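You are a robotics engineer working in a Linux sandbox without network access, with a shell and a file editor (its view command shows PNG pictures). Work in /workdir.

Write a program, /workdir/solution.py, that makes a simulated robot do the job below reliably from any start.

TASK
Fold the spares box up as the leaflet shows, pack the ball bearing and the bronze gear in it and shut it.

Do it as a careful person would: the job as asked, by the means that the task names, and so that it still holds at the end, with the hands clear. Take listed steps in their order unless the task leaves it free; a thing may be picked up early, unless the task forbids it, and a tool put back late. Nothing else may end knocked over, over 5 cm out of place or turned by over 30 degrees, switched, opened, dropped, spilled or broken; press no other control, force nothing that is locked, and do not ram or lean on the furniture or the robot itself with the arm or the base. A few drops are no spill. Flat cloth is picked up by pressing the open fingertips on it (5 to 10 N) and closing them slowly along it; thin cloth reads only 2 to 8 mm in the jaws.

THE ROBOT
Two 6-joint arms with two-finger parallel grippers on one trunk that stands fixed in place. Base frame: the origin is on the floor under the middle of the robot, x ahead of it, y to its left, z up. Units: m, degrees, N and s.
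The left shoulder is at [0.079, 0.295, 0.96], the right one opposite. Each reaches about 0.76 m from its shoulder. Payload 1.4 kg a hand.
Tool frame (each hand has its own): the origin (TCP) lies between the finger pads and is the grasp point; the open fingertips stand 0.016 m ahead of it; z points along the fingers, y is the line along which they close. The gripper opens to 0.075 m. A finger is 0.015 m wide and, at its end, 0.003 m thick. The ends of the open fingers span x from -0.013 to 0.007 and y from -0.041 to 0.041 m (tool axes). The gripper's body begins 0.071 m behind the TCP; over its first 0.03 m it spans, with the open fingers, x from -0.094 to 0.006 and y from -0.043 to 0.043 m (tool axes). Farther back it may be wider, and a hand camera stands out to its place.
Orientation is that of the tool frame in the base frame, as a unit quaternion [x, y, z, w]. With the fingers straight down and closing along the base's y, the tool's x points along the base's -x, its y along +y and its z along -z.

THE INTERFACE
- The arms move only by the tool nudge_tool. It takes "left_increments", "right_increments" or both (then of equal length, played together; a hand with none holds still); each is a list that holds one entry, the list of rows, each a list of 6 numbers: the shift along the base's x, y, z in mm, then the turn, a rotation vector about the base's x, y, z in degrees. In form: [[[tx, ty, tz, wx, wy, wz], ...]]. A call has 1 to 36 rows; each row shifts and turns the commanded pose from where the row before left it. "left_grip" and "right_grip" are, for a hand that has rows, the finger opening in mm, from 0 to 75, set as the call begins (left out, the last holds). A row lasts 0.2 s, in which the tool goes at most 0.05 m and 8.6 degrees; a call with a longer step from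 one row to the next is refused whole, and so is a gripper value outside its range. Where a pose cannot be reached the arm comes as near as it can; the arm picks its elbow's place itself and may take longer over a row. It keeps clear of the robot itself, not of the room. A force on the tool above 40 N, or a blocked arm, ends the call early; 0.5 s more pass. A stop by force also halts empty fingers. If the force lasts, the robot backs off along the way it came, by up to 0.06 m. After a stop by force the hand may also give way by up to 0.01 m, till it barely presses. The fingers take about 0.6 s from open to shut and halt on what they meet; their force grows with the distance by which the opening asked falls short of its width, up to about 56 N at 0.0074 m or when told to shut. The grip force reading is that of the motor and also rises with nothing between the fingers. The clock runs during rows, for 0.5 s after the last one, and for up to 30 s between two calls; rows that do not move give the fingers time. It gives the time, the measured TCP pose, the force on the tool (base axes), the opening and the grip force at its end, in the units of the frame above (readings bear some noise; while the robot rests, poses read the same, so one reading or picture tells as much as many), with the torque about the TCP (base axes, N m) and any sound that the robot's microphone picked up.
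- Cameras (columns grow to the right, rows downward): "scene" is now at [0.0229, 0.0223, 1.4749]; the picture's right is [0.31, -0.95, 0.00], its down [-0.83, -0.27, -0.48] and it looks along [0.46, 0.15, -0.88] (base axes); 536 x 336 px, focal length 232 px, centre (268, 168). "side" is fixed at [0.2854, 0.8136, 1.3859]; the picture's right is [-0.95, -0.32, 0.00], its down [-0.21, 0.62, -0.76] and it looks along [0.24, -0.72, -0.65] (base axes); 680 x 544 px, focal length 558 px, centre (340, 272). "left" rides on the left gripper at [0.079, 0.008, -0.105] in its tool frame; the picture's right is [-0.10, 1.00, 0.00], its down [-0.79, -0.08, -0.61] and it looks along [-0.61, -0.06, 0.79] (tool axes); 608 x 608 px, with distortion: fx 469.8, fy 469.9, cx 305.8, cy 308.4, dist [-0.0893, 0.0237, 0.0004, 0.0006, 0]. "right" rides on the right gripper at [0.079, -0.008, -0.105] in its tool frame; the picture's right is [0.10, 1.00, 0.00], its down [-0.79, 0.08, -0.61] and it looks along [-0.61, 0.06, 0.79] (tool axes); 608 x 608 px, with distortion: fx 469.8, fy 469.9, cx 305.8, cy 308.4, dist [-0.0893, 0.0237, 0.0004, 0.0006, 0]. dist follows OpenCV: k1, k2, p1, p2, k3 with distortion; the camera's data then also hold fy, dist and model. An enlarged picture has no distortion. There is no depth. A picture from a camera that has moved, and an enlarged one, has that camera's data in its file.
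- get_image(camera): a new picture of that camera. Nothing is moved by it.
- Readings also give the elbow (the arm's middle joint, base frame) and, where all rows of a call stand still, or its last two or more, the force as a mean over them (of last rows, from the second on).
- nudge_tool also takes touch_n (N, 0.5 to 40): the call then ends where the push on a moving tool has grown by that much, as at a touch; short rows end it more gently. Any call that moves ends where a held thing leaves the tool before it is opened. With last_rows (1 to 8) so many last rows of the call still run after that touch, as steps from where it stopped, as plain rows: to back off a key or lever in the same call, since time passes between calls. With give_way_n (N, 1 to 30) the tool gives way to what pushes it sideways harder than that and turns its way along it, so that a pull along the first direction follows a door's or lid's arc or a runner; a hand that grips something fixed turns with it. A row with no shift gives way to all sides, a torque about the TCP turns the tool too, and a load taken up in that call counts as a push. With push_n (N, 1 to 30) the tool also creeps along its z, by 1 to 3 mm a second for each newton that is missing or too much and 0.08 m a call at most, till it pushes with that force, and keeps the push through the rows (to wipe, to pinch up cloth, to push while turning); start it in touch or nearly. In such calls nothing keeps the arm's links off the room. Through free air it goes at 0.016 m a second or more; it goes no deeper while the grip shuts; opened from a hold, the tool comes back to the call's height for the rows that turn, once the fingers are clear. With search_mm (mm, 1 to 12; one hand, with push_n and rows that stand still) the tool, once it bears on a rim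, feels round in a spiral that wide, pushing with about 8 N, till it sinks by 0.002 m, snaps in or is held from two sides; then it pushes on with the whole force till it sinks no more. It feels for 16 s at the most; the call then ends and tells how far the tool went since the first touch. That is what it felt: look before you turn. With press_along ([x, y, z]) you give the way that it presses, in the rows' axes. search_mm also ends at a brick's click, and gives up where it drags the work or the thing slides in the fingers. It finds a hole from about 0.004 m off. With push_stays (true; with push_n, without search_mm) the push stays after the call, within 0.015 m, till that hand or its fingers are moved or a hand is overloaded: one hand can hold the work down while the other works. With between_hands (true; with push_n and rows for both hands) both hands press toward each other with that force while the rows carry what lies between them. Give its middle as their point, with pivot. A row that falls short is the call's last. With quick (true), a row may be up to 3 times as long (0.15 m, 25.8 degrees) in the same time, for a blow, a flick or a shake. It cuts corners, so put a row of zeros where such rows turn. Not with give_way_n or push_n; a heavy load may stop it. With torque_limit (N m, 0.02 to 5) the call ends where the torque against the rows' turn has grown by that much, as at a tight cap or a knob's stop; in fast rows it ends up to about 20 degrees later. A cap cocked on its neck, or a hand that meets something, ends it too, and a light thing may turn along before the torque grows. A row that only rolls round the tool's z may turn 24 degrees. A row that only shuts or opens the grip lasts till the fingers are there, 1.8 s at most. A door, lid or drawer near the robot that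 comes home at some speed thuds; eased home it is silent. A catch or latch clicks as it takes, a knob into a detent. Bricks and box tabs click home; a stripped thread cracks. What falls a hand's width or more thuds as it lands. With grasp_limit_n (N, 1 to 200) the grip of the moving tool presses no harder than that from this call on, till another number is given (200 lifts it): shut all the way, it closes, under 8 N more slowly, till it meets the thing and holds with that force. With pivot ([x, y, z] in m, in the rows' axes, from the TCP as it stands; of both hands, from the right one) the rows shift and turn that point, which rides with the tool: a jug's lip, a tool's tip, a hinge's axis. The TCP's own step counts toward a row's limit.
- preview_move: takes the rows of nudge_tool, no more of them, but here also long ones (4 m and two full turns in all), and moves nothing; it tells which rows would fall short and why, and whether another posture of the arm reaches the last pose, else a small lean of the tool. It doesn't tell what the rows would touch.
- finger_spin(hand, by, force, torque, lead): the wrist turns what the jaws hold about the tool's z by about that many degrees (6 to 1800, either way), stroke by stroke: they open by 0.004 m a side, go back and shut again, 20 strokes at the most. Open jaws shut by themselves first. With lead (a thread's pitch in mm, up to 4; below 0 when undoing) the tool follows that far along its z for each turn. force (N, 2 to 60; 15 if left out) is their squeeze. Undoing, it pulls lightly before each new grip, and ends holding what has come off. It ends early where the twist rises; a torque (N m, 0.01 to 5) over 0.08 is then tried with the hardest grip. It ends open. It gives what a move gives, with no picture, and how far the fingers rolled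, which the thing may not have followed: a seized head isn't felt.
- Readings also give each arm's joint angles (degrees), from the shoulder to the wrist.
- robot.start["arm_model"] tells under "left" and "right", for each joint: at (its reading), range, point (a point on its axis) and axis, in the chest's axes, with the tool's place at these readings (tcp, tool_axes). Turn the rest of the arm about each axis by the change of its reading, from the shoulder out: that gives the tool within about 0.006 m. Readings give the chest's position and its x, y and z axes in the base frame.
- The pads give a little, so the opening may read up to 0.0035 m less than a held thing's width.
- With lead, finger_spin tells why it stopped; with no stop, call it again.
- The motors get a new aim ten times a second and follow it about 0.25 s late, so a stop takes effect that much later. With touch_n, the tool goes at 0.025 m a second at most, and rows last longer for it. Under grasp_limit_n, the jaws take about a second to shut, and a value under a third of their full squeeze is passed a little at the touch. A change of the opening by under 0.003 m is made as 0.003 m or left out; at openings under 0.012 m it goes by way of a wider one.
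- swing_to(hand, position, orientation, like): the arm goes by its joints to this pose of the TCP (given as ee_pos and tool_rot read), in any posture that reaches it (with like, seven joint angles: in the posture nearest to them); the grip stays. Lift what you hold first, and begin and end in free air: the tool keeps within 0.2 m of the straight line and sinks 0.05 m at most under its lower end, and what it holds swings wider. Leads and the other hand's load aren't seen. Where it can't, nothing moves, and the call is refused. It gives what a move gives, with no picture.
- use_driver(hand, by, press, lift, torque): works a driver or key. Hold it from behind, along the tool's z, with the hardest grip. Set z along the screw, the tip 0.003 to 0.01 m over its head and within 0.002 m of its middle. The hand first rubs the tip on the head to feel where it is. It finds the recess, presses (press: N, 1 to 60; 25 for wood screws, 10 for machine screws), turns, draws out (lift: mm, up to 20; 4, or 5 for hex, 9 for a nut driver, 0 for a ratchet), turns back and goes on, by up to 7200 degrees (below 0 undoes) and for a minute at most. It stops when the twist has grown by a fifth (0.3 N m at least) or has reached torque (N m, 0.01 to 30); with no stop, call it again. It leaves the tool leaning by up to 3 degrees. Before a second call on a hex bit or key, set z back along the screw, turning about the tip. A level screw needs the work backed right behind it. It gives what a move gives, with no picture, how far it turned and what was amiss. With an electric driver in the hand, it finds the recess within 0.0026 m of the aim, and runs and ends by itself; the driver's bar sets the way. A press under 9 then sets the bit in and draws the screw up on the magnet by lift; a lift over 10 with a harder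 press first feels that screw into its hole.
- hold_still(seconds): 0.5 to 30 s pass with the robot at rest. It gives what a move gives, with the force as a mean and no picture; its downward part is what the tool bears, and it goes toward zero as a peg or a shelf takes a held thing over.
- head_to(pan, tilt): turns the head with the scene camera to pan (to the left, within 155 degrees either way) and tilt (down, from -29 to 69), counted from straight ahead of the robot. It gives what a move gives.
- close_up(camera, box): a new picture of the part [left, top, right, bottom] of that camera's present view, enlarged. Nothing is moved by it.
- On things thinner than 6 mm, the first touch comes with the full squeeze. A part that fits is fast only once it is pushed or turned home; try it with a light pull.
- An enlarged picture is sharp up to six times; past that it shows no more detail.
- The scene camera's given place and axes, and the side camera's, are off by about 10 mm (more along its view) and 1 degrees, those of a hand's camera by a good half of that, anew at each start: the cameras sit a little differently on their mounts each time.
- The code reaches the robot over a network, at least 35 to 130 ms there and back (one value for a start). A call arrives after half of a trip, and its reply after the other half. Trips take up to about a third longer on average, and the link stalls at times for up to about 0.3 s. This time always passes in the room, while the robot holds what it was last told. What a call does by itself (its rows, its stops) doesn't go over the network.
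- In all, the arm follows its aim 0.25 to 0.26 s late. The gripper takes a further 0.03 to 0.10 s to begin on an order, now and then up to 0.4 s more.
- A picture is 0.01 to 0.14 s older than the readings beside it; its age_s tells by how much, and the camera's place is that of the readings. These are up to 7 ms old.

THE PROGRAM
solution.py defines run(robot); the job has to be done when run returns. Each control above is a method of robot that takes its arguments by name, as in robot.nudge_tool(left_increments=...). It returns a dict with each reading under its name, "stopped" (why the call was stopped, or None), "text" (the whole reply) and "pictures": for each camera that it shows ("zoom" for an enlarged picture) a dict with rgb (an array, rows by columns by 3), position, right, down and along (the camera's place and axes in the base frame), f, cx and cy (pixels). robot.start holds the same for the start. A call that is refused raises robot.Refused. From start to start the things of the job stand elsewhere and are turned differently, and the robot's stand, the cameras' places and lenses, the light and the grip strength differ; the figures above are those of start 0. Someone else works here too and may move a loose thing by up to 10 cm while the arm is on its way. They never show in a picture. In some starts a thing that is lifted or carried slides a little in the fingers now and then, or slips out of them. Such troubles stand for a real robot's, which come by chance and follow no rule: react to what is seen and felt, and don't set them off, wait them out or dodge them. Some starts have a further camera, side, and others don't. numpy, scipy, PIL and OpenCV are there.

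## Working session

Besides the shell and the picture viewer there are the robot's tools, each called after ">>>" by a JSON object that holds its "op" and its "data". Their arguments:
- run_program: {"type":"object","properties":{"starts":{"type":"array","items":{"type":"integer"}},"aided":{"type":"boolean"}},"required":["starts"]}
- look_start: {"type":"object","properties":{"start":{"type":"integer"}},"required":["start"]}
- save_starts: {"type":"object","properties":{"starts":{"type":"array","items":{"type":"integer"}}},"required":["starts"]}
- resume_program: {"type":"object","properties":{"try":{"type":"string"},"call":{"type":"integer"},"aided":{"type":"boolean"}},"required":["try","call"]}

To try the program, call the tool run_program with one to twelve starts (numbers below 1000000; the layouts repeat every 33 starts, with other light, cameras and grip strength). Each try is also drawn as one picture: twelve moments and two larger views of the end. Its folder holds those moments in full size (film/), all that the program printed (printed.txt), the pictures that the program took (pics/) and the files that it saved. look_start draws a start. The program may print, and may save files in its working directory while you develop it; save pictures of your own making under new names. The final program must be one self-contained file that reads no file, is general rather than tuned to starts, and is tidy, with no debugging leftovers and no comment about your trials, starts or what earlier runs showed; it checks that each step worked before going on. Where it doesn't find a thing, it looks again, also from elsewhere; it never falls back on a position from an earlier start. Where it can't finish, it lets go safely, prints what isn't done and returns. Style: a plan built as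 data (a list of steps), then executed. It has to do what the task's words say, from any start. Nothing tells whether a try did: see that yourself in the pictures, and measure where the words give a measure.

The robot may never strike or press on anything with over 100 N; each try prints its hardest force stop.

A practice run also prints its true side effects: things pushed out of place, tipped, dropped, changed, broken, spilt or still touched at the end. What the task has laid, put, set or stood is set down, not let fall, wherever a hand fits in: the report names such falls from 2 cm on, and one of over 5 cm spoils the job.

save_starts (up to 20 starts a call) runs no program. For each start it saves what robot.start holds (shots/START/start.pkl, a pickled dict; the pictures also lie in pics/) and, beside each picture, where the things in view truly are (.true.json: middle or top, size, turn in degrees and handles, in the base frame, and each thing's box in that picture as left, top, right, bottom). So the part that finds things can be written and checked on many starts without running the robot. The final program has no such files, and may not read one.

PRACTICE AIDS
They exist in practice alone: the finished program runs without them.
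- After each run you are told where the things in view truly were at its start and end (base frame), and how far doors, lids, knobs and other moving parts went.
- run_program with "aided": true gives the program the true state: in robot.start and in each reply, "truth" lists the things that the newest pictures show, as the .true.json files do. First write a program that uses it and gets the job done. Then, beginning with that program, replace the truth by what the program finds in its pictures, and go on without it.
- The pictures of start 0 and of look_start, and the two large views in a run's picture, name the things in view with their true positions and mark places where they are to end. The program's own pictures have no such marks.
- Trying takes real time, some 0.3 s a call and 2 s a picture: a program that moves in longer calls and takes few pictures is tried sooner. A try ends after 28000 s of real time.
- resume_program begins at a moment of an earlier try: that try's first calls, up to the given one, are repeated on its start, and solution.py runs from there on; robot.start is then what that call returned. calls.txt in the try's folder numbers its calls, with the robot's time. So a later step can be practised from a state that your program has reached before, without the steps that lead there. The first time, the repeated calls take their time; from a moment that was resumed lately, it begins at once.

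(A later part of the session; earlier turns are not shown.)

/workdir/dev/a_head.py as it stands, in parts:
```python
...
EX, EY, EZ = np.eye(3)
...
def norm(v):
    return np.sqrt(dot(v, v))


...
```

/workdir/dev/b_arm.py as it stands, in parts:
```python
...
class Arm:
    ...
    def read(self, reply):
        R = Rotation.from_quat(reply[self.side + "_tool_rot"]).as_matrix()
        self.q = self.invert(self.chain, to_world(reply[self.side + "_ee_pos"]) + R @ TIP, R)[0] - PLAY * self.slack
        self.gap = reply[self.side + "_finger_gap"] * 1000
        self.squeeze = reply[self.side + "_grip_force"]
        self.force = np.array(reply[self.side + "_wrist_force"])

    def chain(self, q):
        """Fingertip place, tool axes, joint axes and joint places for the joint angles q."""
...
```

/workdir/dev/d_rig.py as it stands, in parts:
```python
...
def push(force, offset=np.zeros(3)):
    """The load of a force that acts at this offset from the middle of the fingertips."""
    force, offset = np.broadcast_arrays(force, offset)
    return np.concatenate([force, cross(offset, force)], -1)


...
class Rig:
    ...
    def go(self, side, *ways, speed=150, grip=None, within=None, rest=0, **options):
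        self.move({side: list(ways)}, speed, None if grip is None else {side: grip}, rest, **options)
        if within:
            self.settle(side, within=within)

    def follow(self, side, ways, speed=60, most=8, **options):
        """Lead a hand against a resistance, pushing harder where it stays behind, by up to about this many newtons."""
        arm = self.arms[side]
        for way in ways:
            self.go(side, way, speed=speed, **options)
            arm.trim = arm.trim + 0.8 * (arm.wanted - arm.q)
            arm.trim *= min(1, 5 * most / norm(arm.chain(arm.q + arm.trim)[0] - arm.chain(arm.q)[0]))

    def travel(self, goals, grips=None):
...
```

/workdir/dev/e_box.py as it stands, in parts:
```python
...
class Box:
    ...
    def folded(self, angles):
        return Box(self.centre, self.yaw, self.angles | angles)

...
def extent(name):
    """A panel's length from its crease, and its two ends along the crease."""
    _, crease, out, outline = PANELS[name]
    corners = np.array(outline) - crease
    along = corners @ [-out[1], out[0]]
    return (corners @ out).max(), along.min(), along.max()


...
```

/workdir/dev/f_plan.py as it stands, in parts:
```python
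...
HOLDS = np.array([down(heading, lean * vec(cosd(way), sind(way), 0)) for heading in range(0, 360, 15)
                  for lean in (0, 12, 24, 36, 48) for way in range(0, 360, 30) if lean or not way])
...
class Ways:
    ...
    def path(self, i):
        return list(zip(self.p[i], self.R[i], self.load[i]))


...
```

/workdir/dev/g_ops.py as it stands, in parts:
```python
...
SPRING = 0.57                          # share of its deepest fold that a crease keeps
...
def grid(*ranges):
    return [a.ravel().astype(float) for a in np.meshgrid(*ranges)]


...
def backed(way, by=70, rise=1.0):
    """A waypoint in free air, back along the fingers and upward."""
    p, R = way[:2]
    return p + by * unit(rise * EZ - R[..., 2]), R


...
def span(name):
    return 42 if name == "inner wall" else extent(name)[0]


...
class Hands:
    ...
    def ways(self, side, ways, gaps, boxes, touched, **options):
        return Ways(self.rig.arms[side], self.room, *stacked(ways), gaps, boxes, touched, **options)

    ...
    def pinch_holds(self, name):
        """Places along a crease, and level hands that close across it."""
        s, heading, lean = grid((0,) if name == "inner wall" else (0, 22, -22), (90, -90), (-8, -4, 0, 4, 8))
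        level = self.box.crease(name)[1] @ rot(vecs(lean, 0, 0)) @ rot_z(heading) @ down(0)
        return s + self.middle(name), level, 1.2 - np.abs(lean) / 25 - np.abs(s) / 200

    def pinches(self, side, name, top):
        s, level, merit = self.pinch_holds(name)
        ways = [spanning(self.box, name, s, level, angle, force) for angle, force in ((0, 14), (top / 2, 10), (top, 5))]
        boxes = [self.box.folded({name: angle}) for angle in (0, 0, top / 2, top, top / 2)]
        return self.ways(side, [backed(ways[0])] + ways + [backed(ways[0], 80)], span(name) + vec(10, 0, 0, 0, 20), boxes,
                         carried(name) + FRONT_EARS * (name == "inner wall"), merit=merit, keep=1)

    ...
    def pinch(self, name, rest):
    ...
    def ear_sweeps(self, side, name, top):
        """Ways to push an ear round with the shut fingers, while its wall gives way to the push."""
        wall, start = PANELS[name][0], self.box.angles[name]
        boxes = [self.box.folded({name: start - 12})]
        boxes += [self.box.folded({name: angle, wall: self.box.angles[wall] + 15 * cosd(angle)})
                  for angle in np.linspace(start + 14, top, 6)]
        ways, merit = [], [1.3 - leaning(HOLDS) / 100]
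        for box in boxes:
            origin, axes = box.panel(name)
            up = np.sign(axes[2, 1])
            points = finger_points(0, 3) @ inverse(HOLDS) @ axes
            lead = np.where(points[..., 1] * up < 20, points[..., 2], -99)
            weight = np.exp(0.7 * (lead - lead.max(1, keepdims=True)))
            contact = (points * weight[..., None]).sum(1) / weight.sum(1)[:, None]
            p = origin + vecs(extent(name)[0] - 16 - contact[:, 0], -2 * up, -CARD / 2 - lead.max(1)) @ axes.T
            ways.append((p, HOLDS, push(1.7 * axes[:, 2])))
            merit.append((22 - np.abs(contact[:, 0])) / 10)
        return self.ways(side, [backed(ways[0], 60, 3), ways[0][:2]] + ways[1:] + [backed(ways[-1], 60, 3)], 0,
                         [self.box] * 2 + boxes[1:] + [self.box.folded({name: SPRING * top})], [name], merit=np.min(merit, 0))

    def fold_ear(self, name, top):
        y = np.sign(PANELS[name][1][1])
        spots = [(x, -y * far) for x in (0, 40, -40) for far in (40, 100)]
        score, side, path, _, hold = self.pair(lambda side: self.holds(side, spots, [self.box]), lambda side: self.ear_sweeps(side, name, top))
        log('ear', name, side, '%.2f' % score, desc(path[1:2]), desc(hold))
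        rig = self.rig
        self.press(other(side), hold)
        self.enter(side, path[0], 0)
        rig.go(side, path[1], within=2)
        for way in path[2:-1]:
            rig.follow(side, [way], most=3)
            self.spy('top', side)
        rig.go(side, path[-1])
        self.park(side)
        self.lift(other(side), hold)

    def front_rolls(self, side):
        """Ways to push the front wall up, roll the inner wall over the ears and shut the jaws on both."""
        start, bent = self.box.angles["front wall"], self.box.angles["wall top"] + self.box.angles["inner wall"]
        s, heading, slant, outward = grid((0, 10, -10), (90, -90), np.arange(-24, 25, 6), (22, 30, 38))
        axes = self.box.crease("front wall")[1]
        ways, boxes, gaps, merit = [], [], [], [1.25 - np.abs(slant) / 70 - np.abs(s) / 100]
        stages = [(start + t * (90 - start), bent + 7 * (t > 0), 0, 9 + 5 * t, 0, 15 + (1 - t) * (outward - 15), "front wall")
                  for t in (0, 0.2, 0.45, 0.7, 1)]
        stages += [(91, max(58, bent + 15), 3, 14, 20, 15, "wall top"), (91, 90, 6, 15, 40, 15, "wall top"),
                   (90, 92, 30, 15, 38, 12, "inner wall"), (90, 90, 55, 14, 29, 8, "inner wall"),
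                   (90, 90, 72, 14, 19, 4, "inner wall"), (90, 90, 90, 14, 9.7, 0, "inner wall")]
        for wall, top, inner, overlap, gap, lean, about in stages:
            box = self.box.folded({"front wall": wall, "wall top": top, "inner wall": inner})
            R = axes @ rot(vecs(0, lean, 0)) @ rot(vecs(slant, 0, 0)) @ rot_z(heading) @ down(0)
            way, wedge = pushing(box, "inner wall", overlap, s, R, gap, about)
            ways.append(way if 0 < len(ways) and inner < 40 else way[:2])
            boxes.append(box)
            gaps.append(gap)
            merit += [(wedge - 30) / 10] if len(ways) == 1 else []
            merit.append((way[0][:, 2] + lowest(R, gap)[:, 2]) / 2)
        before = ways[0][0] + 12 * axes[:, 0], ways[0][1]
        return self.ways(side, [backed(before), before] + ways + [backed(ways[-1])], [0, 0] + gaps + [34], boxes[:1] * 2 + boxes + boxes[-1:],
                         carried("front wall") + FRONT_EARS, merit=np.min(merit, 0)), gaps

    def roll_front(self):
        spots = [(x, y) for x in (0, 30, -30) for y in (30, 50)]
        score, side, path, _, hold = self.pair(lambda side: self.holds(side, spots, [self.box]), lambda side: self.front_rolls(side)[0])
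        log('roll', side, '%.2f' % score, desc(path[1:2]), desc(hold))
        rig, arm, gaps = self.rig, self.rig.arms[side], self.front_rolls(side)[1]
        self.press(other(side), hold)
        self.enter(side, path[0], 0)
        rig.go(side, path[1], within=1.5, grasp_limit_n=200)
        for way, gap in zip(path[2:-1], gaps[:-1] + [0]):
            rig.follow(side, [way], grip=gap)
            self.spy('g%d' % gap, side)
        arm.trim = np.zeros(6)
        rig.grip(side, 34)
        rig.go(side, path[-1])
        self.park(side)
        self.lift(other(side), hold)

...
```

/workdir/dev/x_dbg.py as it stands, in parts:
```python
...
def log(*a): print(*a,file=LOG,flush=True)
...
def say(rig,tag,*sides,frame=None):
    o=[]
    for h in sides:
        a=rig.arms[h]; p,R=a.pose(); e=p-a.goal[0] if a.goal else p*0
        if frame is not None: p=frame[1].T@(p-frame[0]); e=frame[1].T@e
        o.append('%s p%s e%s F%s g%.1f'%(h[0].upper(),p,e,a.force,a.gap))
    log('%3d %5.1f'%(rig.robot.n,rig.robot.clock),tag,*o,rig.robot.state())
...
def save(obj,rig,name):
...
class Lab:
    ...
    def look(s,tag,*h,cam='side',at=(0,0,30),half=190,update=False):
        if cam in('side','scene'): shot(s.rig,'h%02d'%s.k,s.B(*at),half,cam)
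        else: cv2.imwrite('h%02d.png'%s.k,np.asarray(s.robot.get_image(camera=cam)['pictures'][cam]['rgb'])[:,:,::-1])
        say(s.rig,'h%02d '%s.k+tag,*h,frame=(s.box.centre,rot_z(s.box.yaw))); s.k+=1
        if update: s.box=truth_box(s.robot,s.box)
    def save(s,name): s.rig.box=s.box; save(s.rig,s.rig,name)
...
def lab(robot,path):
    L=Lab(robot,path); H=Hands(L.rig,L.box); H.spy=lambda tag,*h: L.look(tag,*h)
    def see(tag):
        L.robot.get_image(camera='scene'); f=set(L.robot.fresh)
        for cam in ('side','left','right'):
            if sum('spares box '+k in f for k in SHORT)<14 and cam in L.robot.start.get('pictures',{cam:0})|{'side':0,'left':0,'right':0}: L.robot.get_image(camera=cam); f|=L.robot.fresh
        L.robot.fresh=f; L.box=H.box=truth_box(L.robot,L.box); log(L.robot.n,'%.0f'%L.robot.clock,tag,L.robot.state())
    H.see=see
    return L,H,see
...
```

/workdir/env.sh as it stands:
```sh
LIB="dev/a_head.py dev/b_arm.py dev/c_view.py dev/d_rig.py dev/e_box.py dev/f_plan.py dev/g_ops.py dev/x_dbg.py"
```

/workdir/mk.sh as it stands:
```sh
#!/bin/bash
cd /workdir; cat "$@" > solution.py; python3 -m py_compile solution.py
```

```bash
cd /workdir; ./L 60
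```

```text
/workdir/runs/056_start6
571 664 start box [418, 65, 2] 11.0 RS 81? LS 73 RBE -7 LBE -1 RFE -7? LFE -1
ear left front ear right 1.21 hd 105 lean 12 az -90 hd  30 lean  0 az-180
585 692.3 h00 top R p[ -71.3 -118.3   23. ] e[4.  6.7 0.3] F[-3.  -0.1 -0.3] g0.0 box [418, 65, 1] 11.0 RS 81 LS 92 RBE -7 LBE -1 RFE -7? LFE 11
587 693.9 h01 top R p[ -64.5 -119.7   23.3] e[-4.2  3.  -1. ] F[-4.7 -1.1  0.6] g0.0 box [418, 65, 2] 11.0 RS 81 LS 98 RBE -7 LBE -1 RFE -7? LFE 15
589 695.5 h02 top R p[ -62.3 -118.6   24.8] e[-10.6  -8.4  -2.8] F[-2.7 -3.9  0.9] g0.0 box [418, 65, 2] 11.0 tilt 1 RS 81 LS 103 RBE -7 LBE -1 RFE -7? LFE 15 FW -2 IW 1 BW 1
591 697.2 h03 top R p[ -54.5 -110.3   30. ] e[ -6.4 -16.7  -2. ] F[-3.1 -6.8  1. ] g0.0 box [418, 65, 4] 11.0 tilt 2 RS 81 LS 98 RBE -7 LBE -1 RFE -7? LFE 41 FW -5 IW 1 BW 2
593 698.8 h04 top R p[-49.6 -72.8  35.7] e[0.7 3.3 0.3] F[-1.8 -3.3  0.9] g0.0 box [418, 65, 2] 11.0 RS 81 LS 86 RBE -7 LBE -1 RFE -7? LFE 116 FW -1 IW 1
595 700.4 h05 top R p[-57.2 -55.1  35. ] e[2.6 3.6 0.6] F[-1.9 -2.6 -0.2] g0.0 box [418, 65, 1] 11.0 RS 81 LS 81 RBE -7 LBE -1 RFE -7? LFE 145 IW 1
603 714 ear box [418, 65, 2] 11.0 RS 81? LS 67 RBE -7 LBE -1 RFE -7? LFE 75 IW 1
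ear right front ear right 1.08 hd -32 lean 24 az-150 hd -15 lean  0 az-180
617 739.1 h06 top R p[  76.9 -113.7   18.6] e[-9.8 -2.5 -5.4] F[ 4.6  2.  -0.5] g0.0 box [418, 65, 1] 11.0 RS 92 LS 67 RBE -7 LBE -1 RFE 22 LFE 75 IW 1
619 740.8 h07 top R p[  65.5 -106.6   20.6] e[-3.4  1.4 -1.6] F[ 3.7  0.6 -1.6] g0.0 box [418, 65, 2] 11.0 RS 92 LS 67 RBE -7 LBE -1 RFE 39 LFE 75 IW 1
621 742.4 h08 top R p[ 58.1 -99.   28.2] e[7.8 4.  5.1] F[ 3.9  0.9 -1.4] g0.0 box [418, 65, 5] 11.0 tilt 3 RS 93 LS 67 RBE -7 LBE -1 RFE 52 LFE 75 FW -1 IW 1 BW 3
623 744.0 h09 top R p[ 51.2 -85.   30.8] e[5.2 1.3 4.1] F[ 0.6 -1.1 -1.2] g0.0 box [418, 65, 5] 11.0 tilt 3 RS 88 LS 67 RBE -7 LBE -1 RFE 78 LFE 75 FW -1 IW 1 BW 3
625 745.6 h10 top R p[ 51.  -66.9  29.7] e[ 2.7  1.  -0.4] F[-1.5 -2.5  0.6] g0.0 box [418, 65, 2] 11.0 RS 80 LS 67 RBE -7 LBE -1 RFE 110 LFE 75 FW -1 IW 1
627 747.2 h11 top R p[ 56.6 -49.   31.8] e[ 1.8 -0.7  0.3] F[-2.8 -3.1  0.8] g0.0 box [418, 65, 2] 11.0 RS 76 LS 67 RBE -7 LBE -1 RFE 136 LFE 75 FW -1 IW 1
635 759 ear box [418, 65, 2] 11.0 RS 73? LS 67 RBE -7 LBE -1 RFE 71? LFE 75? IW 1
ear left back ear left 1.17 hd-121 lean 12 az  90 hd -60 lean  0 az-180
653 791.8 h12 top L p[-82.4 104.1  21.1] e[ 3.3 -0.1 -0.5] F[-3.1  0.6  0.5] g0.0 box [418, 65, 2] 11.0 tilt 1 RS 73 LS 82 RBE -7 LBE 14 RFE 70 LFE 75 IW 1 BW -1
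655 793.4 h13 top L p[-70.7  99.8  23.7] e[ 0.4 -1.8 -0.4] F[-3.1  1.   0.4] g0.0 box [418, 65, 3] 11.0 tilt 1 RS 73 LS 85 RBE -7 LBE 32 RFE 70 LFE 75 FW 1 IW 1 BW -1
657 795.0 h14 top L p[-57.5  99.9  29.6] e[-6.2 -3.9 -0.9] F[-3.1  0.8 -0.2] g0.0 box [418, 65, 4] 11.0 tilt 2 RS 73 LS 90 RBE -7 LBE 42 RFE 70 LFE 75 FW 2 IW 1 BW -2 LID -1
659 796.7 h15 top L p[-57.   98.3  32.7] e[-6.2  8.4 -1.8] F[-2.   4.4  0.9] g0.0 box [418, 65, 5] 11.0 tilt 3 RS 73 LS 90 RBE -7 LBE 45 RFE 70 LFE 75 FW 3 IW 1 BW -2 LID -1
661 798.3 h16 top L p[-60.9  80.5  35.4] e[-4.4  6.1 -0.6] F[-1.5  3.7  0. ] g0.0 box [418, 65, 4] 11.0 tilt 2 RS 73 LS 78 RBE -7 LBE 109 RFE 70 LFE 75 FW 2 IW 1 BW -2 LID -1
663 799.9 h17 top L p[-63.6  57.8  34. ] e[ 1.7 -1.1 -0.1] F[-1.6  3.1  2.3] g0.0 box [418, 65, 2] 11.0 RS 73 LS 72 RBE -7 LBE 150 RFE 70 LFE 75 IW 1
671 815 ear box [418, 65, 2] 11.0 RS 73? LS 68 RBE -7 LBE 78 RFE 70? LFE 75? IW 1
ear right back ear left 1.17 hd -75 lean 12 az  90 hd -60 lean  0 az-180
689 846.1 h18 top L p[ 74.3 110.5  18.9] e[-6.4 -0.4 -3.7] F[ 3.3 -1.8 -1.3] g0.0 box [418, 65, 2] 11.0 RS 92 LS 68 RBE 11 LBE 78 RFE 70 LFE 75 IW 1
691 847.7 h19 top L p[ 68.9 114.7  23.9] e[ 3.  -4.8  0.3] F[ 4.4 -1.8 -0.6] g0.0 box [418, 65, 2] 11.0 RS 92 LS 68 RBE 19 LBE 78 RFE 70 LFE 75 IW 1
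693 849.3 h20 top L p[ 61.1 110.1  25.9] e[ 3.8  0.8 -0.1] F[ 3.6  1.6 -0.7] g0.0 box [418, 65, 2] 11.0 tilt 1 RS 92 LS 68 RBE 38 LBE 78 RFE 70 LFE 75 IW 1 BW -1
695 850.9 h21 top L p[53.  97.8 30.4] e[-0.9  2.9  0.6] F[-2.6  3.1  0. ] g0.0 box [418, 65, 3] 11.0 tilt 1 RS 90 LS 68 RBE 68 LBE 78 RFE 70 LFE 75 FW 1 IW 1 BW -1
697 852.5 h22 top L p[56.5 81.7 33.5] e[1.3 2.6 0.5] F[-3.4  2.6  0.6] g0.0 box [418, 65, 2] 11.0 RS 84 LS 68 RBE 103 LBE 78 RFE 70 LFE 75 IW 1
699 854.2 h23 top L p[67.4 66.3 33.1] e[4.1 3.3 0.7] F[-3.2  2.4  2. ] g0.0 box [418, 65, 1] 11.0 RS 79 LS 68 RBE 148 LBE 78 RFE 70 LFE 75 IW 1
707 868 ear box [418, 65, 2] 11.0 RS 76? LS 68 RBE 77 LBE 78 RFE 70? LFE 75? IW 1
== saved ears at call 707
708 867.5 h24 p box [418, 65, 2] 11.0 RS 76? LS 68 RBE 77 LBE 78 RFE 70? LFE 75? IW 1
```

```bash
cd /workdir; ./M 3 0.7 1 2 3 8 15 24
```

```text
(no output)
```

View /tmp/m.png

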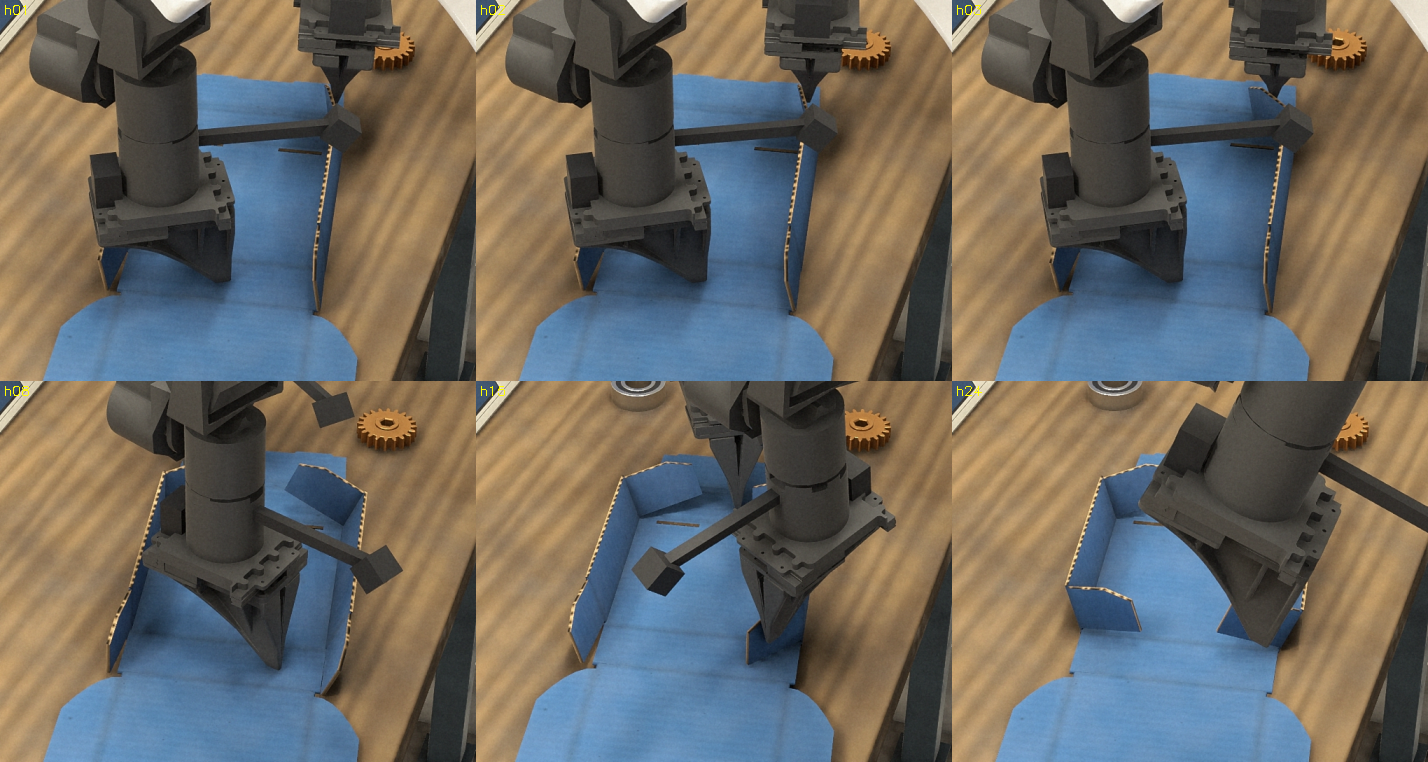

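```bash
cd /workdir; python3 - <<'E'
s=open('dev/g_ops.py').read()
s=s.replace('''                  for angle in np.linspace(start + 14, top, 6)]
''','''                  for angle in np.linspace(start + 14, top, 6)]
        boxes += [self.box.folded({name: angle}) for angle in (0.8 * top, SPRING * top - 12)]
''')
s=s.replace('''            ways.append((p, HOLDS, push(1.7 * axes[:, 2])))''','''            ways.append((p, HOLDS, push(1.7 * axes[:, 2] * (0 < len(ways) < 7))))''')
s=s.replace('''[backed(ways[0], 60, 3), ways[0][:2]] + ways[1:] + [backed(ways[-1], 60, 3)], 0,
                         [self.box] * 2 + boxes[1:] + [self.box.folded({name: SPRING * top})], [name]''','''[backed(ways[0], 60, 3)] + ways + [backed(ways[-1], 60, 3)], 0,
                         [self.box] * 2 + boxes[1:] + [self.box.folded({name: SPRING * top})], [name]''')
s=s.replace('''        for way in path[2:-1]:
            rig.follow(side, [way], most=3)
            self.spy('top', side)
        rig.go(side, path[-1])''','''        rig.follow(side, path[2:-3], most=3)
        self.spy('top', side)
        rig.go(side, *path[-3:])''')
open('dev/g_ops.py','w').write(s)
s=open('dev/d_rig.py').read()
s=s.replace('''        for way in ways:
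            self.go(side, way, speed=speed, **options)
            arm.trim = arm.trim + 0.8 * (arm.wanted - arm.q)
            arm.trim *= min(1, 5 * most / norm(arm.chain(arm.q + arm.trim)[0] - arm.chain(arm.q)[0]))
''','''        for way in ways:
            self.go(side, way, speed=speed, **options)
            arm.trim = arm.trim + 0.8 * (arm.wanted - arm.q)
            arm.trim *= min(1, 5 * most / norm(arm.chain(arm.q + arm.trim)[0] - arm.chain(arm.q)[0]))
''')
open('dev/d_rig.py','w').write(s)
s=open('dev/g_ops.py').read()
s=s.replace('''        self.spy('top', side)
        rig.go(side, *path[-3:])''','''        self.spy('top', side)
        rig.arms[side].trim = np.zeros(6)
        rig.go(side, *path[-3:])''')
open('dev/g_ops.py','w').write(s)
E
cat > dev/h9.py <<'E'
DEBUG=1
def run(robot):
    L,H,see=lab(robot,'056_start6/ears')
    see('start')
    try:
        H.pinch('inner wall',40); see('iw')
        L.save('iw'); L.look('p')
        H.roll_front(); see('rolled')
        L.save('rolled'); L.look('p')
    except Exception as e:
        import traceback; log('FAILED',traceback.format_exc()[-600:]); L.look('f')
E
. ./env.sh; ./mk.sh $LIB dev/h9.py
```

```text
(no output)
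```

>>> {"op": "resume_program", "data": {"try": "056_start6", "call": 707, "aided": true}}

```text
start 6: the program ran to its end; ended at 1123 s after 221 calls; force stops 0; side effects: none; picture: runs/057_start6/film.png
truly, at the start (base frame, m): spares box middle [0.448, 0.044, 0.741], turned -16.0 degrees; ball bearing middle [0.58, -0.178, 0.749], turned -97.0 degrees; spares box inside top [0.449, 0.046, 0.743], turned -16.0 degrees; bronze gear middle [0.361, -0.182, 0.748], turned 30.0 degrees; spares box left side middle [0.353, 0.072, 0.741], turned to 0.0 degrees (shut 90.0, open 0.0); spares box left back ear middle [0.382, 0.167, 0.741], turned to 0.0 degrees (shut 90.0, open 0.0); spares box inner wall middle [0.406, -0.101, 0.741], turned to 0.0 degrees (shut 90.0, open 0.0); spares box left front ear middle [0.325, -0.026, 0.741], turned to -0.0 degrees (shut 90.0, open 0.0); spares box wall top middle [0.413, -0.076, 0.741], turned to -0.0 degrees (shut 90.0, open 0.0); spares box front wall middle [0.42, -0.051, 0.741], turned to -0.0 degrees (shut 90.0, open 0.0); spares box back wall middle [0.477, 0.139, 0.741], turned to -0.0 degrees (shut 90.0, open 0.0); spares box left lid wing middle [0.419, 0.257, 0.741], turned to 0.0 degrees (shut 90.0, open 0.0); spares box right front ear middle [0.515, -0.082, 0.741], turned to -0.0 degrees (shut 90.0, open 0.0); spares box lid middle [0.503, 0.229, 0.741], turned to 0.0 degrees (shut 90.0, open 0.0); spares box right side middle [0.544, 0.016, 0.741], turned to 0.0 degrees (shut 90.0, open 0.0); spares box right back ear middle [0.571, 0.111, 0.741], turned to 0.0 degrees (shut 90.0, open 0.0)
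truly, at the end (base frame, m): spares box middle [0.428, 0.072, 0.741], turned 15.0 degrees; ball bearing middle [0.58, -0.178, 0.749], turned -97.0 degrees; spares box inside top [0.427, 0.074, 0.743], turned 15.0 degrees; bronze gear middle [0.361, -0.182, 0.748], turned 30.0 degrees; spares box lid flap middle [0.353, 0.345, 0.742], turned to 0.0 degrees (shut 90.0, open 0.0); spares box left lid wing middle [0.29, 0.238, 0.742], turned to 0.1 degrees (shut 90.0, open 0.0); spares box lid middle [0.377, 0.259, 0.742], turned to -0.2 degrees (shut 90.0, open 0.0); spares box left back ear middle [0.348, 0.132, 0.771], turned to 76.8 degrees (shut 90.0, open 0.0); spares box right lid wing middle [0.462, 0.285, 0.742], turned to 0.3 degrees (shut 90.0, open 0.0); spares box back wall middle [0.401, 0.168, 0.742], turned to 0.1 degrees (shut 90.0, open 0.0); spares box right back ear middle [0.464, 0.164, 0.77], turned to 76.3 degrees (shut 90.0, open 0.0); priming bung middle [0.33, 0.605, 0.756], turned -90.0 degrees; spares box left side middle [0.346, 0.05, 0.763], turned to 70.0 degrees (shut 90.0, open 0.0); pump vane middle [0.465, 0.568, 0.758], turned 0.0 degrees; spares box inner wall middle [0.458, -0.038, 0.802], turned to 31.9 degrees (shut 90.0, open 0.0); spares box left front ear middle [0.392, -0.021, 0.772], turned to 75.3 degrees (shut 90.0, open 0.0)
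truly, parts that move: spares box left side turns from 90 (shut) to 0 (open) degrees: 0 at the start, 0 to 102.9 on the way, 70 at the end; spares box left back ear turns from 90 (shut) to 0 (open) degrees: 0 at the start, -0.9 to 150.5 on the way, 76.8 at the end; spares box inner wall turns from 90 (shut) to 0 (open) degrees: 0 at the start, -0.1 to 58.1 on the way, 31.9 at the end; spares box left front ear turns from 90 (shut) to 0 (open) degrees: -0 at the start, -0.9 to 145 on the way, 75.3 at the end; spares box wall top turns from 90 (shut) to 0 (open) degrees: -0 at the start, -3.8 to 12.7 on the way, 1.4 at the end; spares box front wall turns from 90 (shut) to 0 (open) degrees: -0 at the start, -5.6 to 92.5 on the way, 48 at the end; spares box back wall turns from 90 (shut) to 0 (open) degrees: -0 at the start, -1.6 to 2.7 on the way, 0.1 at the end; spares box left lid wing turns from 90 (shut) to 0 (open) degrees: 0 at the start, 0 to 0.1 on the way, 0.1 at the end
```

```bash
cd /workdir; ./L 60
```

```text
/workdir/runs/057_start6
711 868 start box [418, 65, 2] 11.0 RS 76? LS 68 RBE 77 LBE 78 RFE 70? LFE 75 IW 1
pinch inner wall right 33 0.49 hd  11 lean  9 az-148
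   edge 0.2 g44.8 S7 | g44.8 S7 | 2: g44.8 S6>17 | 13: g43.7 S15>15 | 28: g41.0 S8>8 | 33: g40.7 S6>6
731 897 stroke box [418, 65, 2] 11.0 RS 80 LS 68 RBE 77 LBE 77 RFE 71 LFE 75 IW 8
   edge -1.1 g45.2 S5 | g45.2 S5 | 2: g44.8 S5>14 | 13: g42.9 S11>11 | 28: g40.7 S8>8 | 33: g40.7 S6>6
750 922 stroke box [418, 67, 2] 12.0 RS 82 LS 68 RBE 77 LBE 77 RFE 71 LFE 75 IW 14
   edge -0.7 g44.8 S5 | g44.8 S5 | 2: g44.8 S6>12 | 13: g42.6 S9>9 | 28: g41.8 S6>6 | 33: g41.4 S4>4
773 951 stroke box [418, 66, 2] 12.0 RS 82 LS 68 RBE 77 LBE 77 RFE 71 LFE 75 IW 18
   ## STOPPED stopped in row 2 (right hand): the held thing left the tool; the commanded pose is now the measured one
   edge a move was stopped: stopped in row 2 (right hand): the held thing left the tool; the commanded pose is now the measured one
791 971 stroke box [419, 67, 2] 12.0 RS 82 LS 68 RBE 76 LBE 77 RFE 70 LFE 75 IW 20
   edge -2.4 g44.5 S4 | g44.5 S4 | 2: g44.5 S5>12 | 13: g41.8 S7>9 | 28: g38.8 S6>6 | 33: g38.4 S3>3
812 998 stroke box [419, 67, 2] 12.0 RS 82 LS 68 RBE 76 LBE 77 RFE 71 LFE 74 IW 23
   draw 23: want 68.0 g70.3 S2 | r8 th36/29 a28/24 S0 | r14 th47/34 a27/22 S0 | r19 th56/40 a26/21 S0 | r24 th64/45 a26/20 S0 | the right hand cannot reach [445. -57.  18.] [ 40.  82.  22.  87. 118.  29.]
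832 1016 stroke box [421, 68, 2] 13.0 RS 82 LS 68 RBE 76 LBE 77 RFE 70 LFE 74 TOP 1 IW 23
   draw 23: want 68.0 g70.7 S4 | r8 th37/30 a28/23 S0 | r14 th47/35 a27/22 S0 | r19 th56/42 a26/21 S0 | r24 th64/46 a26/20 S1 | the right hand cannot reach [448. -55.  18.] [ 39.  86.  14.  91. 118.  29.]
853 1037 stroke box [425, 70, 2] 14.0 RS 82 LS 68 RBE 76 LBE 77 RFE 70 LFE 74 TOP 1 IW 23
   draw 23: want 68.0 g68.4 S9 | r8 th37/30 a28/26 S0 | r14 th47/34 a27/20 S0 | r19 th56/40 a26/19 S0 | r24 th65/45 a26/19 S0 | the right hand cannot reach [453. -53.  18.] [ 39.  86.  14.  90. 117.  28.]
878 1061 stroke box [427, 72, 2] 15.0 RS 82 LS 68 RBE 76 LBE 77 RFE 68 LFE 74 TOP 1 IW 23
884 1067 iw box [427, 72, 2] 15.0 RS 82? LS 68 RBE 76 LBE 77 RFE 68? LFE 74 TOP 1? IW 23?
== saved iw at call 884
885 1066.9 h00 p box [427, 72, 2] 15.0 RS 82? LS 68 RBE 76 LBE 77 RFE 68? LFE 74 TOP 1? IW 23?
roll right 1.02 hd   3 lean 41 az-103 hd  75 lean  0 az-180
898 1091.2 h01 g0 R p[   0.6 -167.3    9.7] e[ 0.6 -1.8 -1.5] F[ 3.2 -1.8 -1. ] g0.0 box [427, 72, 1] 15.0 RS 82 LS 68 RBE 76 LBE 77 RFE 68 LFE 74 TOP 1 IW 23
900 1093.0 h02 g0 R p[   0.4 -146.8   45.3] e[0.4 4.7 4. ] F[-0.4 -0.8 -2.4] g0.0 box [427, 72, 1] 15.0 RS 82 LS 68 RBE 76 LBE 77 RFE 68 LFE 74 FW 15 TOP 8 IW 39
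902 1094.8 h03 g0 R p[  -0.5 -127.7   64.7] e[-0.5 -0.3 -0.5] F[ 0.4 -1.8 -2.7] g0.0 box [427, 72, 1] 15.0 RS 80 LS 68 RBE 76 LBE 77 RFE 70 LFE 74 FW 32 TOP 9 IW 42
904 1096.6 h04 g0 R p[  3.5 -91.3  85. ] e[3.5 7.6 6.8] F[-1.2 -2.9  0.5] g0.0 box [427, 72, 1] 15.0 RS 74 LS 68 RBE 76 LBE 77 RFE 78 LFE 76 FW 59 TOP 10 IW 43
906 1098.7 h05 g0 R p[  3.7 -56.5  80. ] e[3.7 6.  1.3] F[-1.3 -2.7  2.6] g0.0 box [427, 72, 1] 15.0 RS 73 LS 68 RBE 76 LBE 77 RFE 88 LFE 90 FW 84 TOP 10 IW 45
908 1100.3 h06 g20 R p[  2.8 -51.5  63.4] e[ 2.8  5.3 -0.8] F[ 0.7 -0.4  6.3] g20.1 box [427, 72, 1] 15.0 RS 76 LS 72 RBE 76 LBE 77 RFE 99 LFE 106 FW 92 TOP 13 IW 58
910 1101.9 h07 g40 R p[ -12.9 -106.3    8.8] e[-12.9 -45.2 -32.6] F[ 0.9 -1.1  3.9] g40.3 box [427, 72, 1] 15.0 RS 76 LS 74 RBE 76 LBE 77 RFE 71 LFE 76 FW 26 TOP 3 IW 42
912 1103.3 h08 g38 R p[-17.1 -89.3  13.3] e[-17.1 -25.3 -17.3] F[-2.  -3.4  0.9] g37.2 box [427, 72, 1] 15.0 RS 74 LS 74 RBE 76 LBE 77 RFE 73 LFE 75 FW 47 TOP 1 IW 33
914 1104.9 h09 g29 R p[-14.2 -63.   27.5] e[-14.2   3.1   4.5] F[-3.  -5.4 -1.4] g29.6 box [427, 72, 1] 15.0 RS 73 LS 70 RBE 76 LBE 77 RFE 87 LFE 87 FW 83 IW 24
916 1106.3 h10 g19 R p[ -5.9 -67.1  26.2] e[-5.9  1.7  6.3] F[-3.  -5.7  0. ] g19.0 box [428, 73, 1] 15.0 RS 73 LS 70 RBE 76 LBE 77 RFE 88 LFE 88 FW 86 TOP -1 IW 24
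918 1107.8 h11 g0 R p[ -4.8 -72.4  25.9] e[-4.8  0.8  7.3] F[-5.5 -7.6  3.7] g2.3 box [428, 73, 1] 15.0 RS 73 LS 70 RBE 76 LBE 77 RFE 90 LFE 90 FW 91 TOP -4 IW 8
927 1123 rolled box [428, 72, 1] 15.0 RS 72? LS 70 RBE 76 LBE 77 RFE 72? LFE 75 FW 48? TOP 1? IW 32
== saved rolled at call 927
928 1122.8 h12 p box [428, 72, 1] 15.0 RS 72? LS 70 RBE 76 LBE 77 RFE 72? LFE 75 FW 48? TOP 1? IW 32
```

```bash
cd /workdir; ./M 3 0.7 1 3 5 6 7 12
```

```text
(no output)
```

View /tmp/m.png

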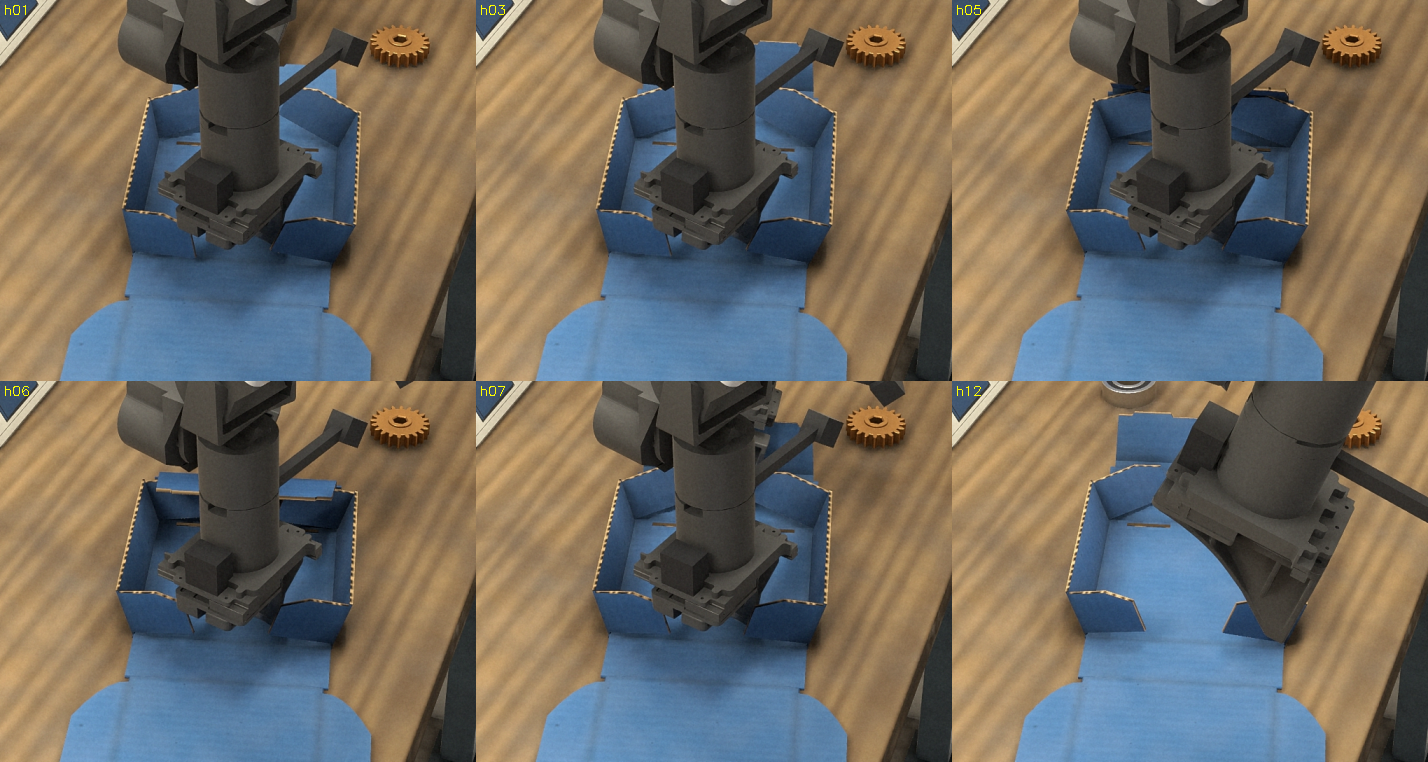

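```bash
cd /workdir
python3 - <<'E'
s=open('dev/g_ops.py').read()
s=s.replace('''    return 42 if name == "inner wall" else extent(name)[0]''','''    return {"inner wall": 42, "wall top": 48.7}.get(name) or extent(name)[0]''')
s=s.replace('''grid((0,) if name == "inner wall" else''','''grid((0,) if name == "wall top" else''')
s=s.replace('''FRONT_EARS * (name == "inner wall")''','''FRONT_EARS * (name == "wall top")''')
a=s.index('        stages = [(start + t * (90 - start)'); b=s.index('        for wall, top, inner, overlap')
s=s[:a]+'''        stages = [(start + t * (88 - start), bent + min(t * 100, 20), 0, 10 + 7 * t, 0, 15 + (1 - t) * (outward - 15), "front wall")
                  for t in (0, 0.15, 0.35, 0.55, 0.78, 1)]
        stages += [(90, max(top, bent + 24), inner, overlap, gap, lean, "wall top") for top, inner, overlap, gap, lean in (
            (48, 4, 18, 10, 15), (60, 8, 19, 20, 15), (72, 10, 19, 29, 15), (82, 13, 19, 36, 15), (86, 24, 18, 39, 14), (88, 36, 17, 37, 12),
            (90, 48, 16, 32, 9), (90, 62, 15, 25, 6), (90, 76, 14, 18, 3), (90, 90, 14, 9.7, 0))]
'''+s[b:]
s=s.replace('''            ways.append(way if 0 < len(ways) and inner < 40 else way[:2])''','''            share = 0.6 * (len(ways) > 0) if about == "front wall" else 0
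            ways.append((*way[:2], share * way[2] + push(-3 * EZ * (0 < gap and inner < 50) - 1.5 * axes[:, 0] * (gap > 0))))''')
s=s.replace('''            rig.follow(side, [way], grip=gap)
            self.spy('g%d' % gap, side)''','''            rig.follow(side, [way], grip=gap, most=5)
            self.spy('g%d' % gap, side, cam=side)''')
open('dev/g_ops.py','w').write(s)
s=open('dev/x_dbg.py').read()
s=s.replace("H.spy=lambda tag,*h: L.look(tag,*h)","H.spy=L.look")
s=s.replace("""        say(s.rig,'h%02d '%s.k+tag""","""        if cam not in('side','scene'): s.robot.get_image(camera='side')
        say(s.rig,'h%02d '%s.k+tag""")
open('dev/x_dbg.py','w').write(s)
s=open('dev/d_rig.py').read()
s=s.replace("arm.trim + 0.8 * (arm.wanted - arm.q)","arm.trim + 0.65 * (arm.wanted - arm.q)")
open('dev/d_rig.py','w').write(s)
E
cat > dev/h9.py <<'E'
DEBUG=1
def run(robot):
    L,H,see=lab(robot,'056_start6/ears')
    see('start')
    try:
        H.pinch('wall top',14); see('iw')
        L.save('iw'); L.look('p')
        H.roll_front(); see('rolled')
        L.save('rolled'); L.look('p')
    except Exception as e:
        import traceback; log('FAILED',traceback.format_exc()[-600:]); L.look('f')
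E
. ./env.sh; ./mk.sh $LIB dev/h9.py
```

```text
(no output)
```

>>> {"op": "resume_program", "data": {"try": "056_start6", "call": 707, "aided": true}}

```text
start 6: the program ran to its end; ended at 1091 s after 177 calls; force stops 0; side effects: spares box front is still touched; spares box right front ear is still touched; picture: runs/058_start6/film.png
truly, at the start (base frame, m): spares box middle [0.448, 0.044, 0.741], turned -16.0 degrees; ball bearing middle [0.58, -0.178, 0.749], turned -97.0 degrees; spares box inside top [0.449, 0.046, 0.743], turned -16.0 degrees; bronze gear middle [0.361, -0.182, 0.748], turned 30.0 degrees; spares box left side middle [0.353, 0.072, 0.741], turned to 0.0 degrees (shut 90.0, open 0.0); spares box left back ear middle [0.382, 0.167, 0.741], turned to 0.0 degrees (shut 90.0, open 0.0); spares box inner wall middle [0.406, -0.101, 0.741], turned to 0.0 degrees (shut 90.0, open 0.0); spares box left front ear middle [0.325, -0.026, 0.741], turned to -0.0 degrees (shut 90.0, open 0.0); spares box wall top middle [0.413, -0.076, 0.741], turned to -0.0 degrees (shut 90.0, open 0.0); spares box front wall middle [0.42, -0.051, 0.741], turned to -0.0 degrees (shut 90.0, open 0.0); spares box back wall middle [0.477, 0.139, 0.741], turned to -0.0 degrees (shut 90.0, open 0.0); spares box left lid wing middle [0.419, 0.257, 0.741], turned to 0.0 degrees (shut 90.0, open 0.0); spares box right front ear middle [0.515, -0.082, 0.741], turned to -0.0 degrees (shut 90.0, open 0.0); spares box lid middle [0.503, 0.229, 0.741], turned to 0.0 degrees (shut 90.0, open 0.0); spares box right side middle [0.544, 0.016, 0.741], turned to 0.0 degrees (shut 90.0, open 0.0); spares box right back ear middle [0.571, 0.111,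 0.741], turned to 0.0 degrees (shut 90.0, open 0.0)
truly, at the end (base frame, m): spares box middle [0.419, 0.075, 0.742], turned 13.0 degrees; ball bearing middle [0.58, -0.178, 0.749], turned -97.0 degrees; spares box inside top [0.418, 0.076, 0.743], turned 13.0 degrees; bronze gear middle [0.361, -0.182, 0.748], turned 30.0 degrees; spares box inner wall middle [0.454, -0.071, 0.748], turned to -0.9 degrees (shut 90.0, open 0.0); spares box wall top middle [0.448, -0.047, 0.742], turned to 12.7 degrees (shut 90.0, open 0.0); spares box front wall middle [0.442, -0.022, 0.741], turned to -0.0 degrees (shut 90.0, open 0.0); spares box left front ear middle [0.38, -0.021, 0.772], turned to 68.5 degrees (shut 90.0, open 0.0); spares box right front ear middle [0.485, 0.015, 0.767], turned to 88.8 degrees (shut 90.0, open 0.0); spares box left side middle [0.336, 0.055, 0.763], turned to 68.4 degrees (shut 90.0, open 0.0); spares box right side middle [0.495, 0.093, 0.764], turned to 84.7 degrees (shut 90.0, open 0.0); spares box lid flap middle [0.353, 0.35, 0.742], turned to 0.0 degrees (shut 90.0, open 0.0); spares box left back ear middle [0.341, 0.137, 0.771], turned to 76.8 degrees (shut 90.0, open 0.0); spares box right back ear middle [0.453, 0.164, 0.766], turned to 76.3 degrees (shut 90.0, open 0.0); spares box left lid wing middle [0.287, 0.245, 0.742], turned to 0.1 degrees (shut 90.0, open 0.0); spares box back wall middle [0.396, 0.171, 0.742], turned to -0.0 degrees (shut 90.0, open 0.0)
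truly, parts that move: spares box left side turns from 90 (shut) to 0 (open) degrees: 0 at the start, 0 to 68.5 on the way, 68.4 at the end; spares box left back ear turns from 90 (shut) to 0 (open) degrees: 0 at the start, 0 to 77.5 on the way, 76.8 at the end; spares box inner wall turns from 90 (shut) to 0 (open) degrees: 0 at the start, -1.4 to 14.6 on the way, -0.9 at the end; spares box left front ear turns from 90 (shut) to 0 (open) degrees: -0 at the start, -0 to 75.1 on the way, 68.5 at the end; spares box wall top turns from 90 (shut) to 0 (open) degrees: -0 at the start, -0 to 35.1 on the way, 12.7 at the end; spares box front wall turns from 90 (shut) to 0 (open) degrees: -0 at the start, -0.3 to 0.2 on the way, -0 at the end; spares box back wall turns from 90 (shut) to 0 (open) degrees: -0 at the start, -0.1 to -0 on the way, -0 at the end; spares box left lid wing turns from 90 (shut) to 0 (open) degrees: 0 at the start, 0 to 0.1 on the way, 0.1 at the end
```

```bash
cd /workdir; ./L 60
```

```text
/workdir/runs/058_start6
711 868 start box [418, 65, 2] 11.0 RS 76? LS 68 RBE 77 LBE 78 RFE 70? LFE 75? IW 1
pinch wall top right 33 0.36 hd  11 lean  9 az-148
   ## STOPPED stopped in row 3 (right hand): the held thing left the tool; the commanded pose is now the measured one
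   edge a move was stopped: stopped in row 3 (right hand): the held thing left the tool; the commanded pose is now the measured one
731 895 stroke box [419, 66, 2] 11.0 RS 82 LS 68 RBE 77 LBE 77 RFE 71 LFE 75 TOP 3 IW -1
   edge -1.3 g51.7 S6 | g51.7 S6 | 2: g51.3 S5>16 | 13: g49.8 S13>13 | 28: g48.3 S5>5 | 33: g48.3 S4>4
752 922 stroke box [419, 70, 2] 12.0 RS 82 LS 68 RBE 77 LBE 77 RFE 71 LFE 75 TOP 6 IW -1
   edge -0.7 g52.1 S5 | g52.1 S5 | 2: g52.1 S4>18 | 13: g50.2 S13>13 | 28: g47.1 S6>6 | 33: g47.1 S4>4
775 951 stroke box [417, 70, 2] 12.0 RS 82 LS 68 RBE 77 LBE 77 RFE 71 LFE 70 TOP 8 IW -1
   edge -0.7 g51.3 S6 | g51.3 S6 | 2: g51.3 S6>14 | 13: g49.4 S11>11 | 28: g48.3 S5>5 | 33: g48.3 S4>4
796 978 stroke box [417, 70, 2] 12.0 RS 82 LS 68 RBE 77 LBE 77 RFE 71 LFE 70 TOP 9 IW -1
   edge -1.2 g51.3 S5 | g51.3 S5 | 2: g51.3 S6>14 | 13: g49.4 S11>11 | 28: g48.3 S6>6 | 33: g47.9 S4>4
819 1007 stroke box [418, 72, 1] 13.0 RS 82 LS 68 RBE 77 LBE 77 RFE 71 LFE 68 TOP 11 IW -1
   edge -1.9 g50.5 S2 | g49.8 S12 | 2: g49.8 S11>11 | 13: g49.0 S9>9 | 28: g47.9 S0>0
842 1035 stroke box [418, 74, 2] 13.0 RS 82 LS 68 RBE 76 LBE 77 RFE 71 LFE 68 TOP 11 IW -1
   edge -0.8 g52.1 S5 | g52.1 S5 | 2: g52.1 S4>13 | 13: g49.8 S10>10 | 28: g47.9 S0>0
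865 1064 stroke box [419, 75, 2] 13.0 RS 82 LS 68 RBE 76 LBE 77 RFE 71 LFE 68 TOP 11 IW -1
   edge -0.7 g51.3 S5 | g51.3 S5 | 2: g51.3 S5>13 | 13: g49.0 S10>10 | 28: g48.3 S5>5 | 33: g47.9 S3>3
FAILED 1062, in lift_edge
    rig.go(side, (p + 14 * EZ, R), at(0, rise=32), grip=gap + 10)
    ~~~~~~^^^^^^^^^^^^^^^^^^^^^^^^^^^^^^^^^^^^^^^^^^^^^^^^^^^^^^^
  File "solution.py", line 535, in go
    self.move({side: list(ways)}, speed, None if grip is None else {side: grip}, rest, **options)
    ~~~~~~~~~^^^^^^^^^^^^^^^^^^^^^^^^^^^^^^^^^^^^^^^^^^^^^^^^^^^^^^^^^^^^^^^^^^^^^^^^^^^^^^^^^^^^
  File "solution.py", line 506, in move
    raise Failed(f"the {side} hand cannot reach {np.round(p1)} {np.round(q)}")
<run_path>.Failed: the right hand cannot reach [450. -60.  30.] [ 39.  80.  24.  87. 119.  29.]

884 1090.5 h00 f box [419, 75, 2] 13.0 RS 85 LS 68 RBE 76 LBE 77 RFE 89 LFE 68 TOP 13 IW -1
```

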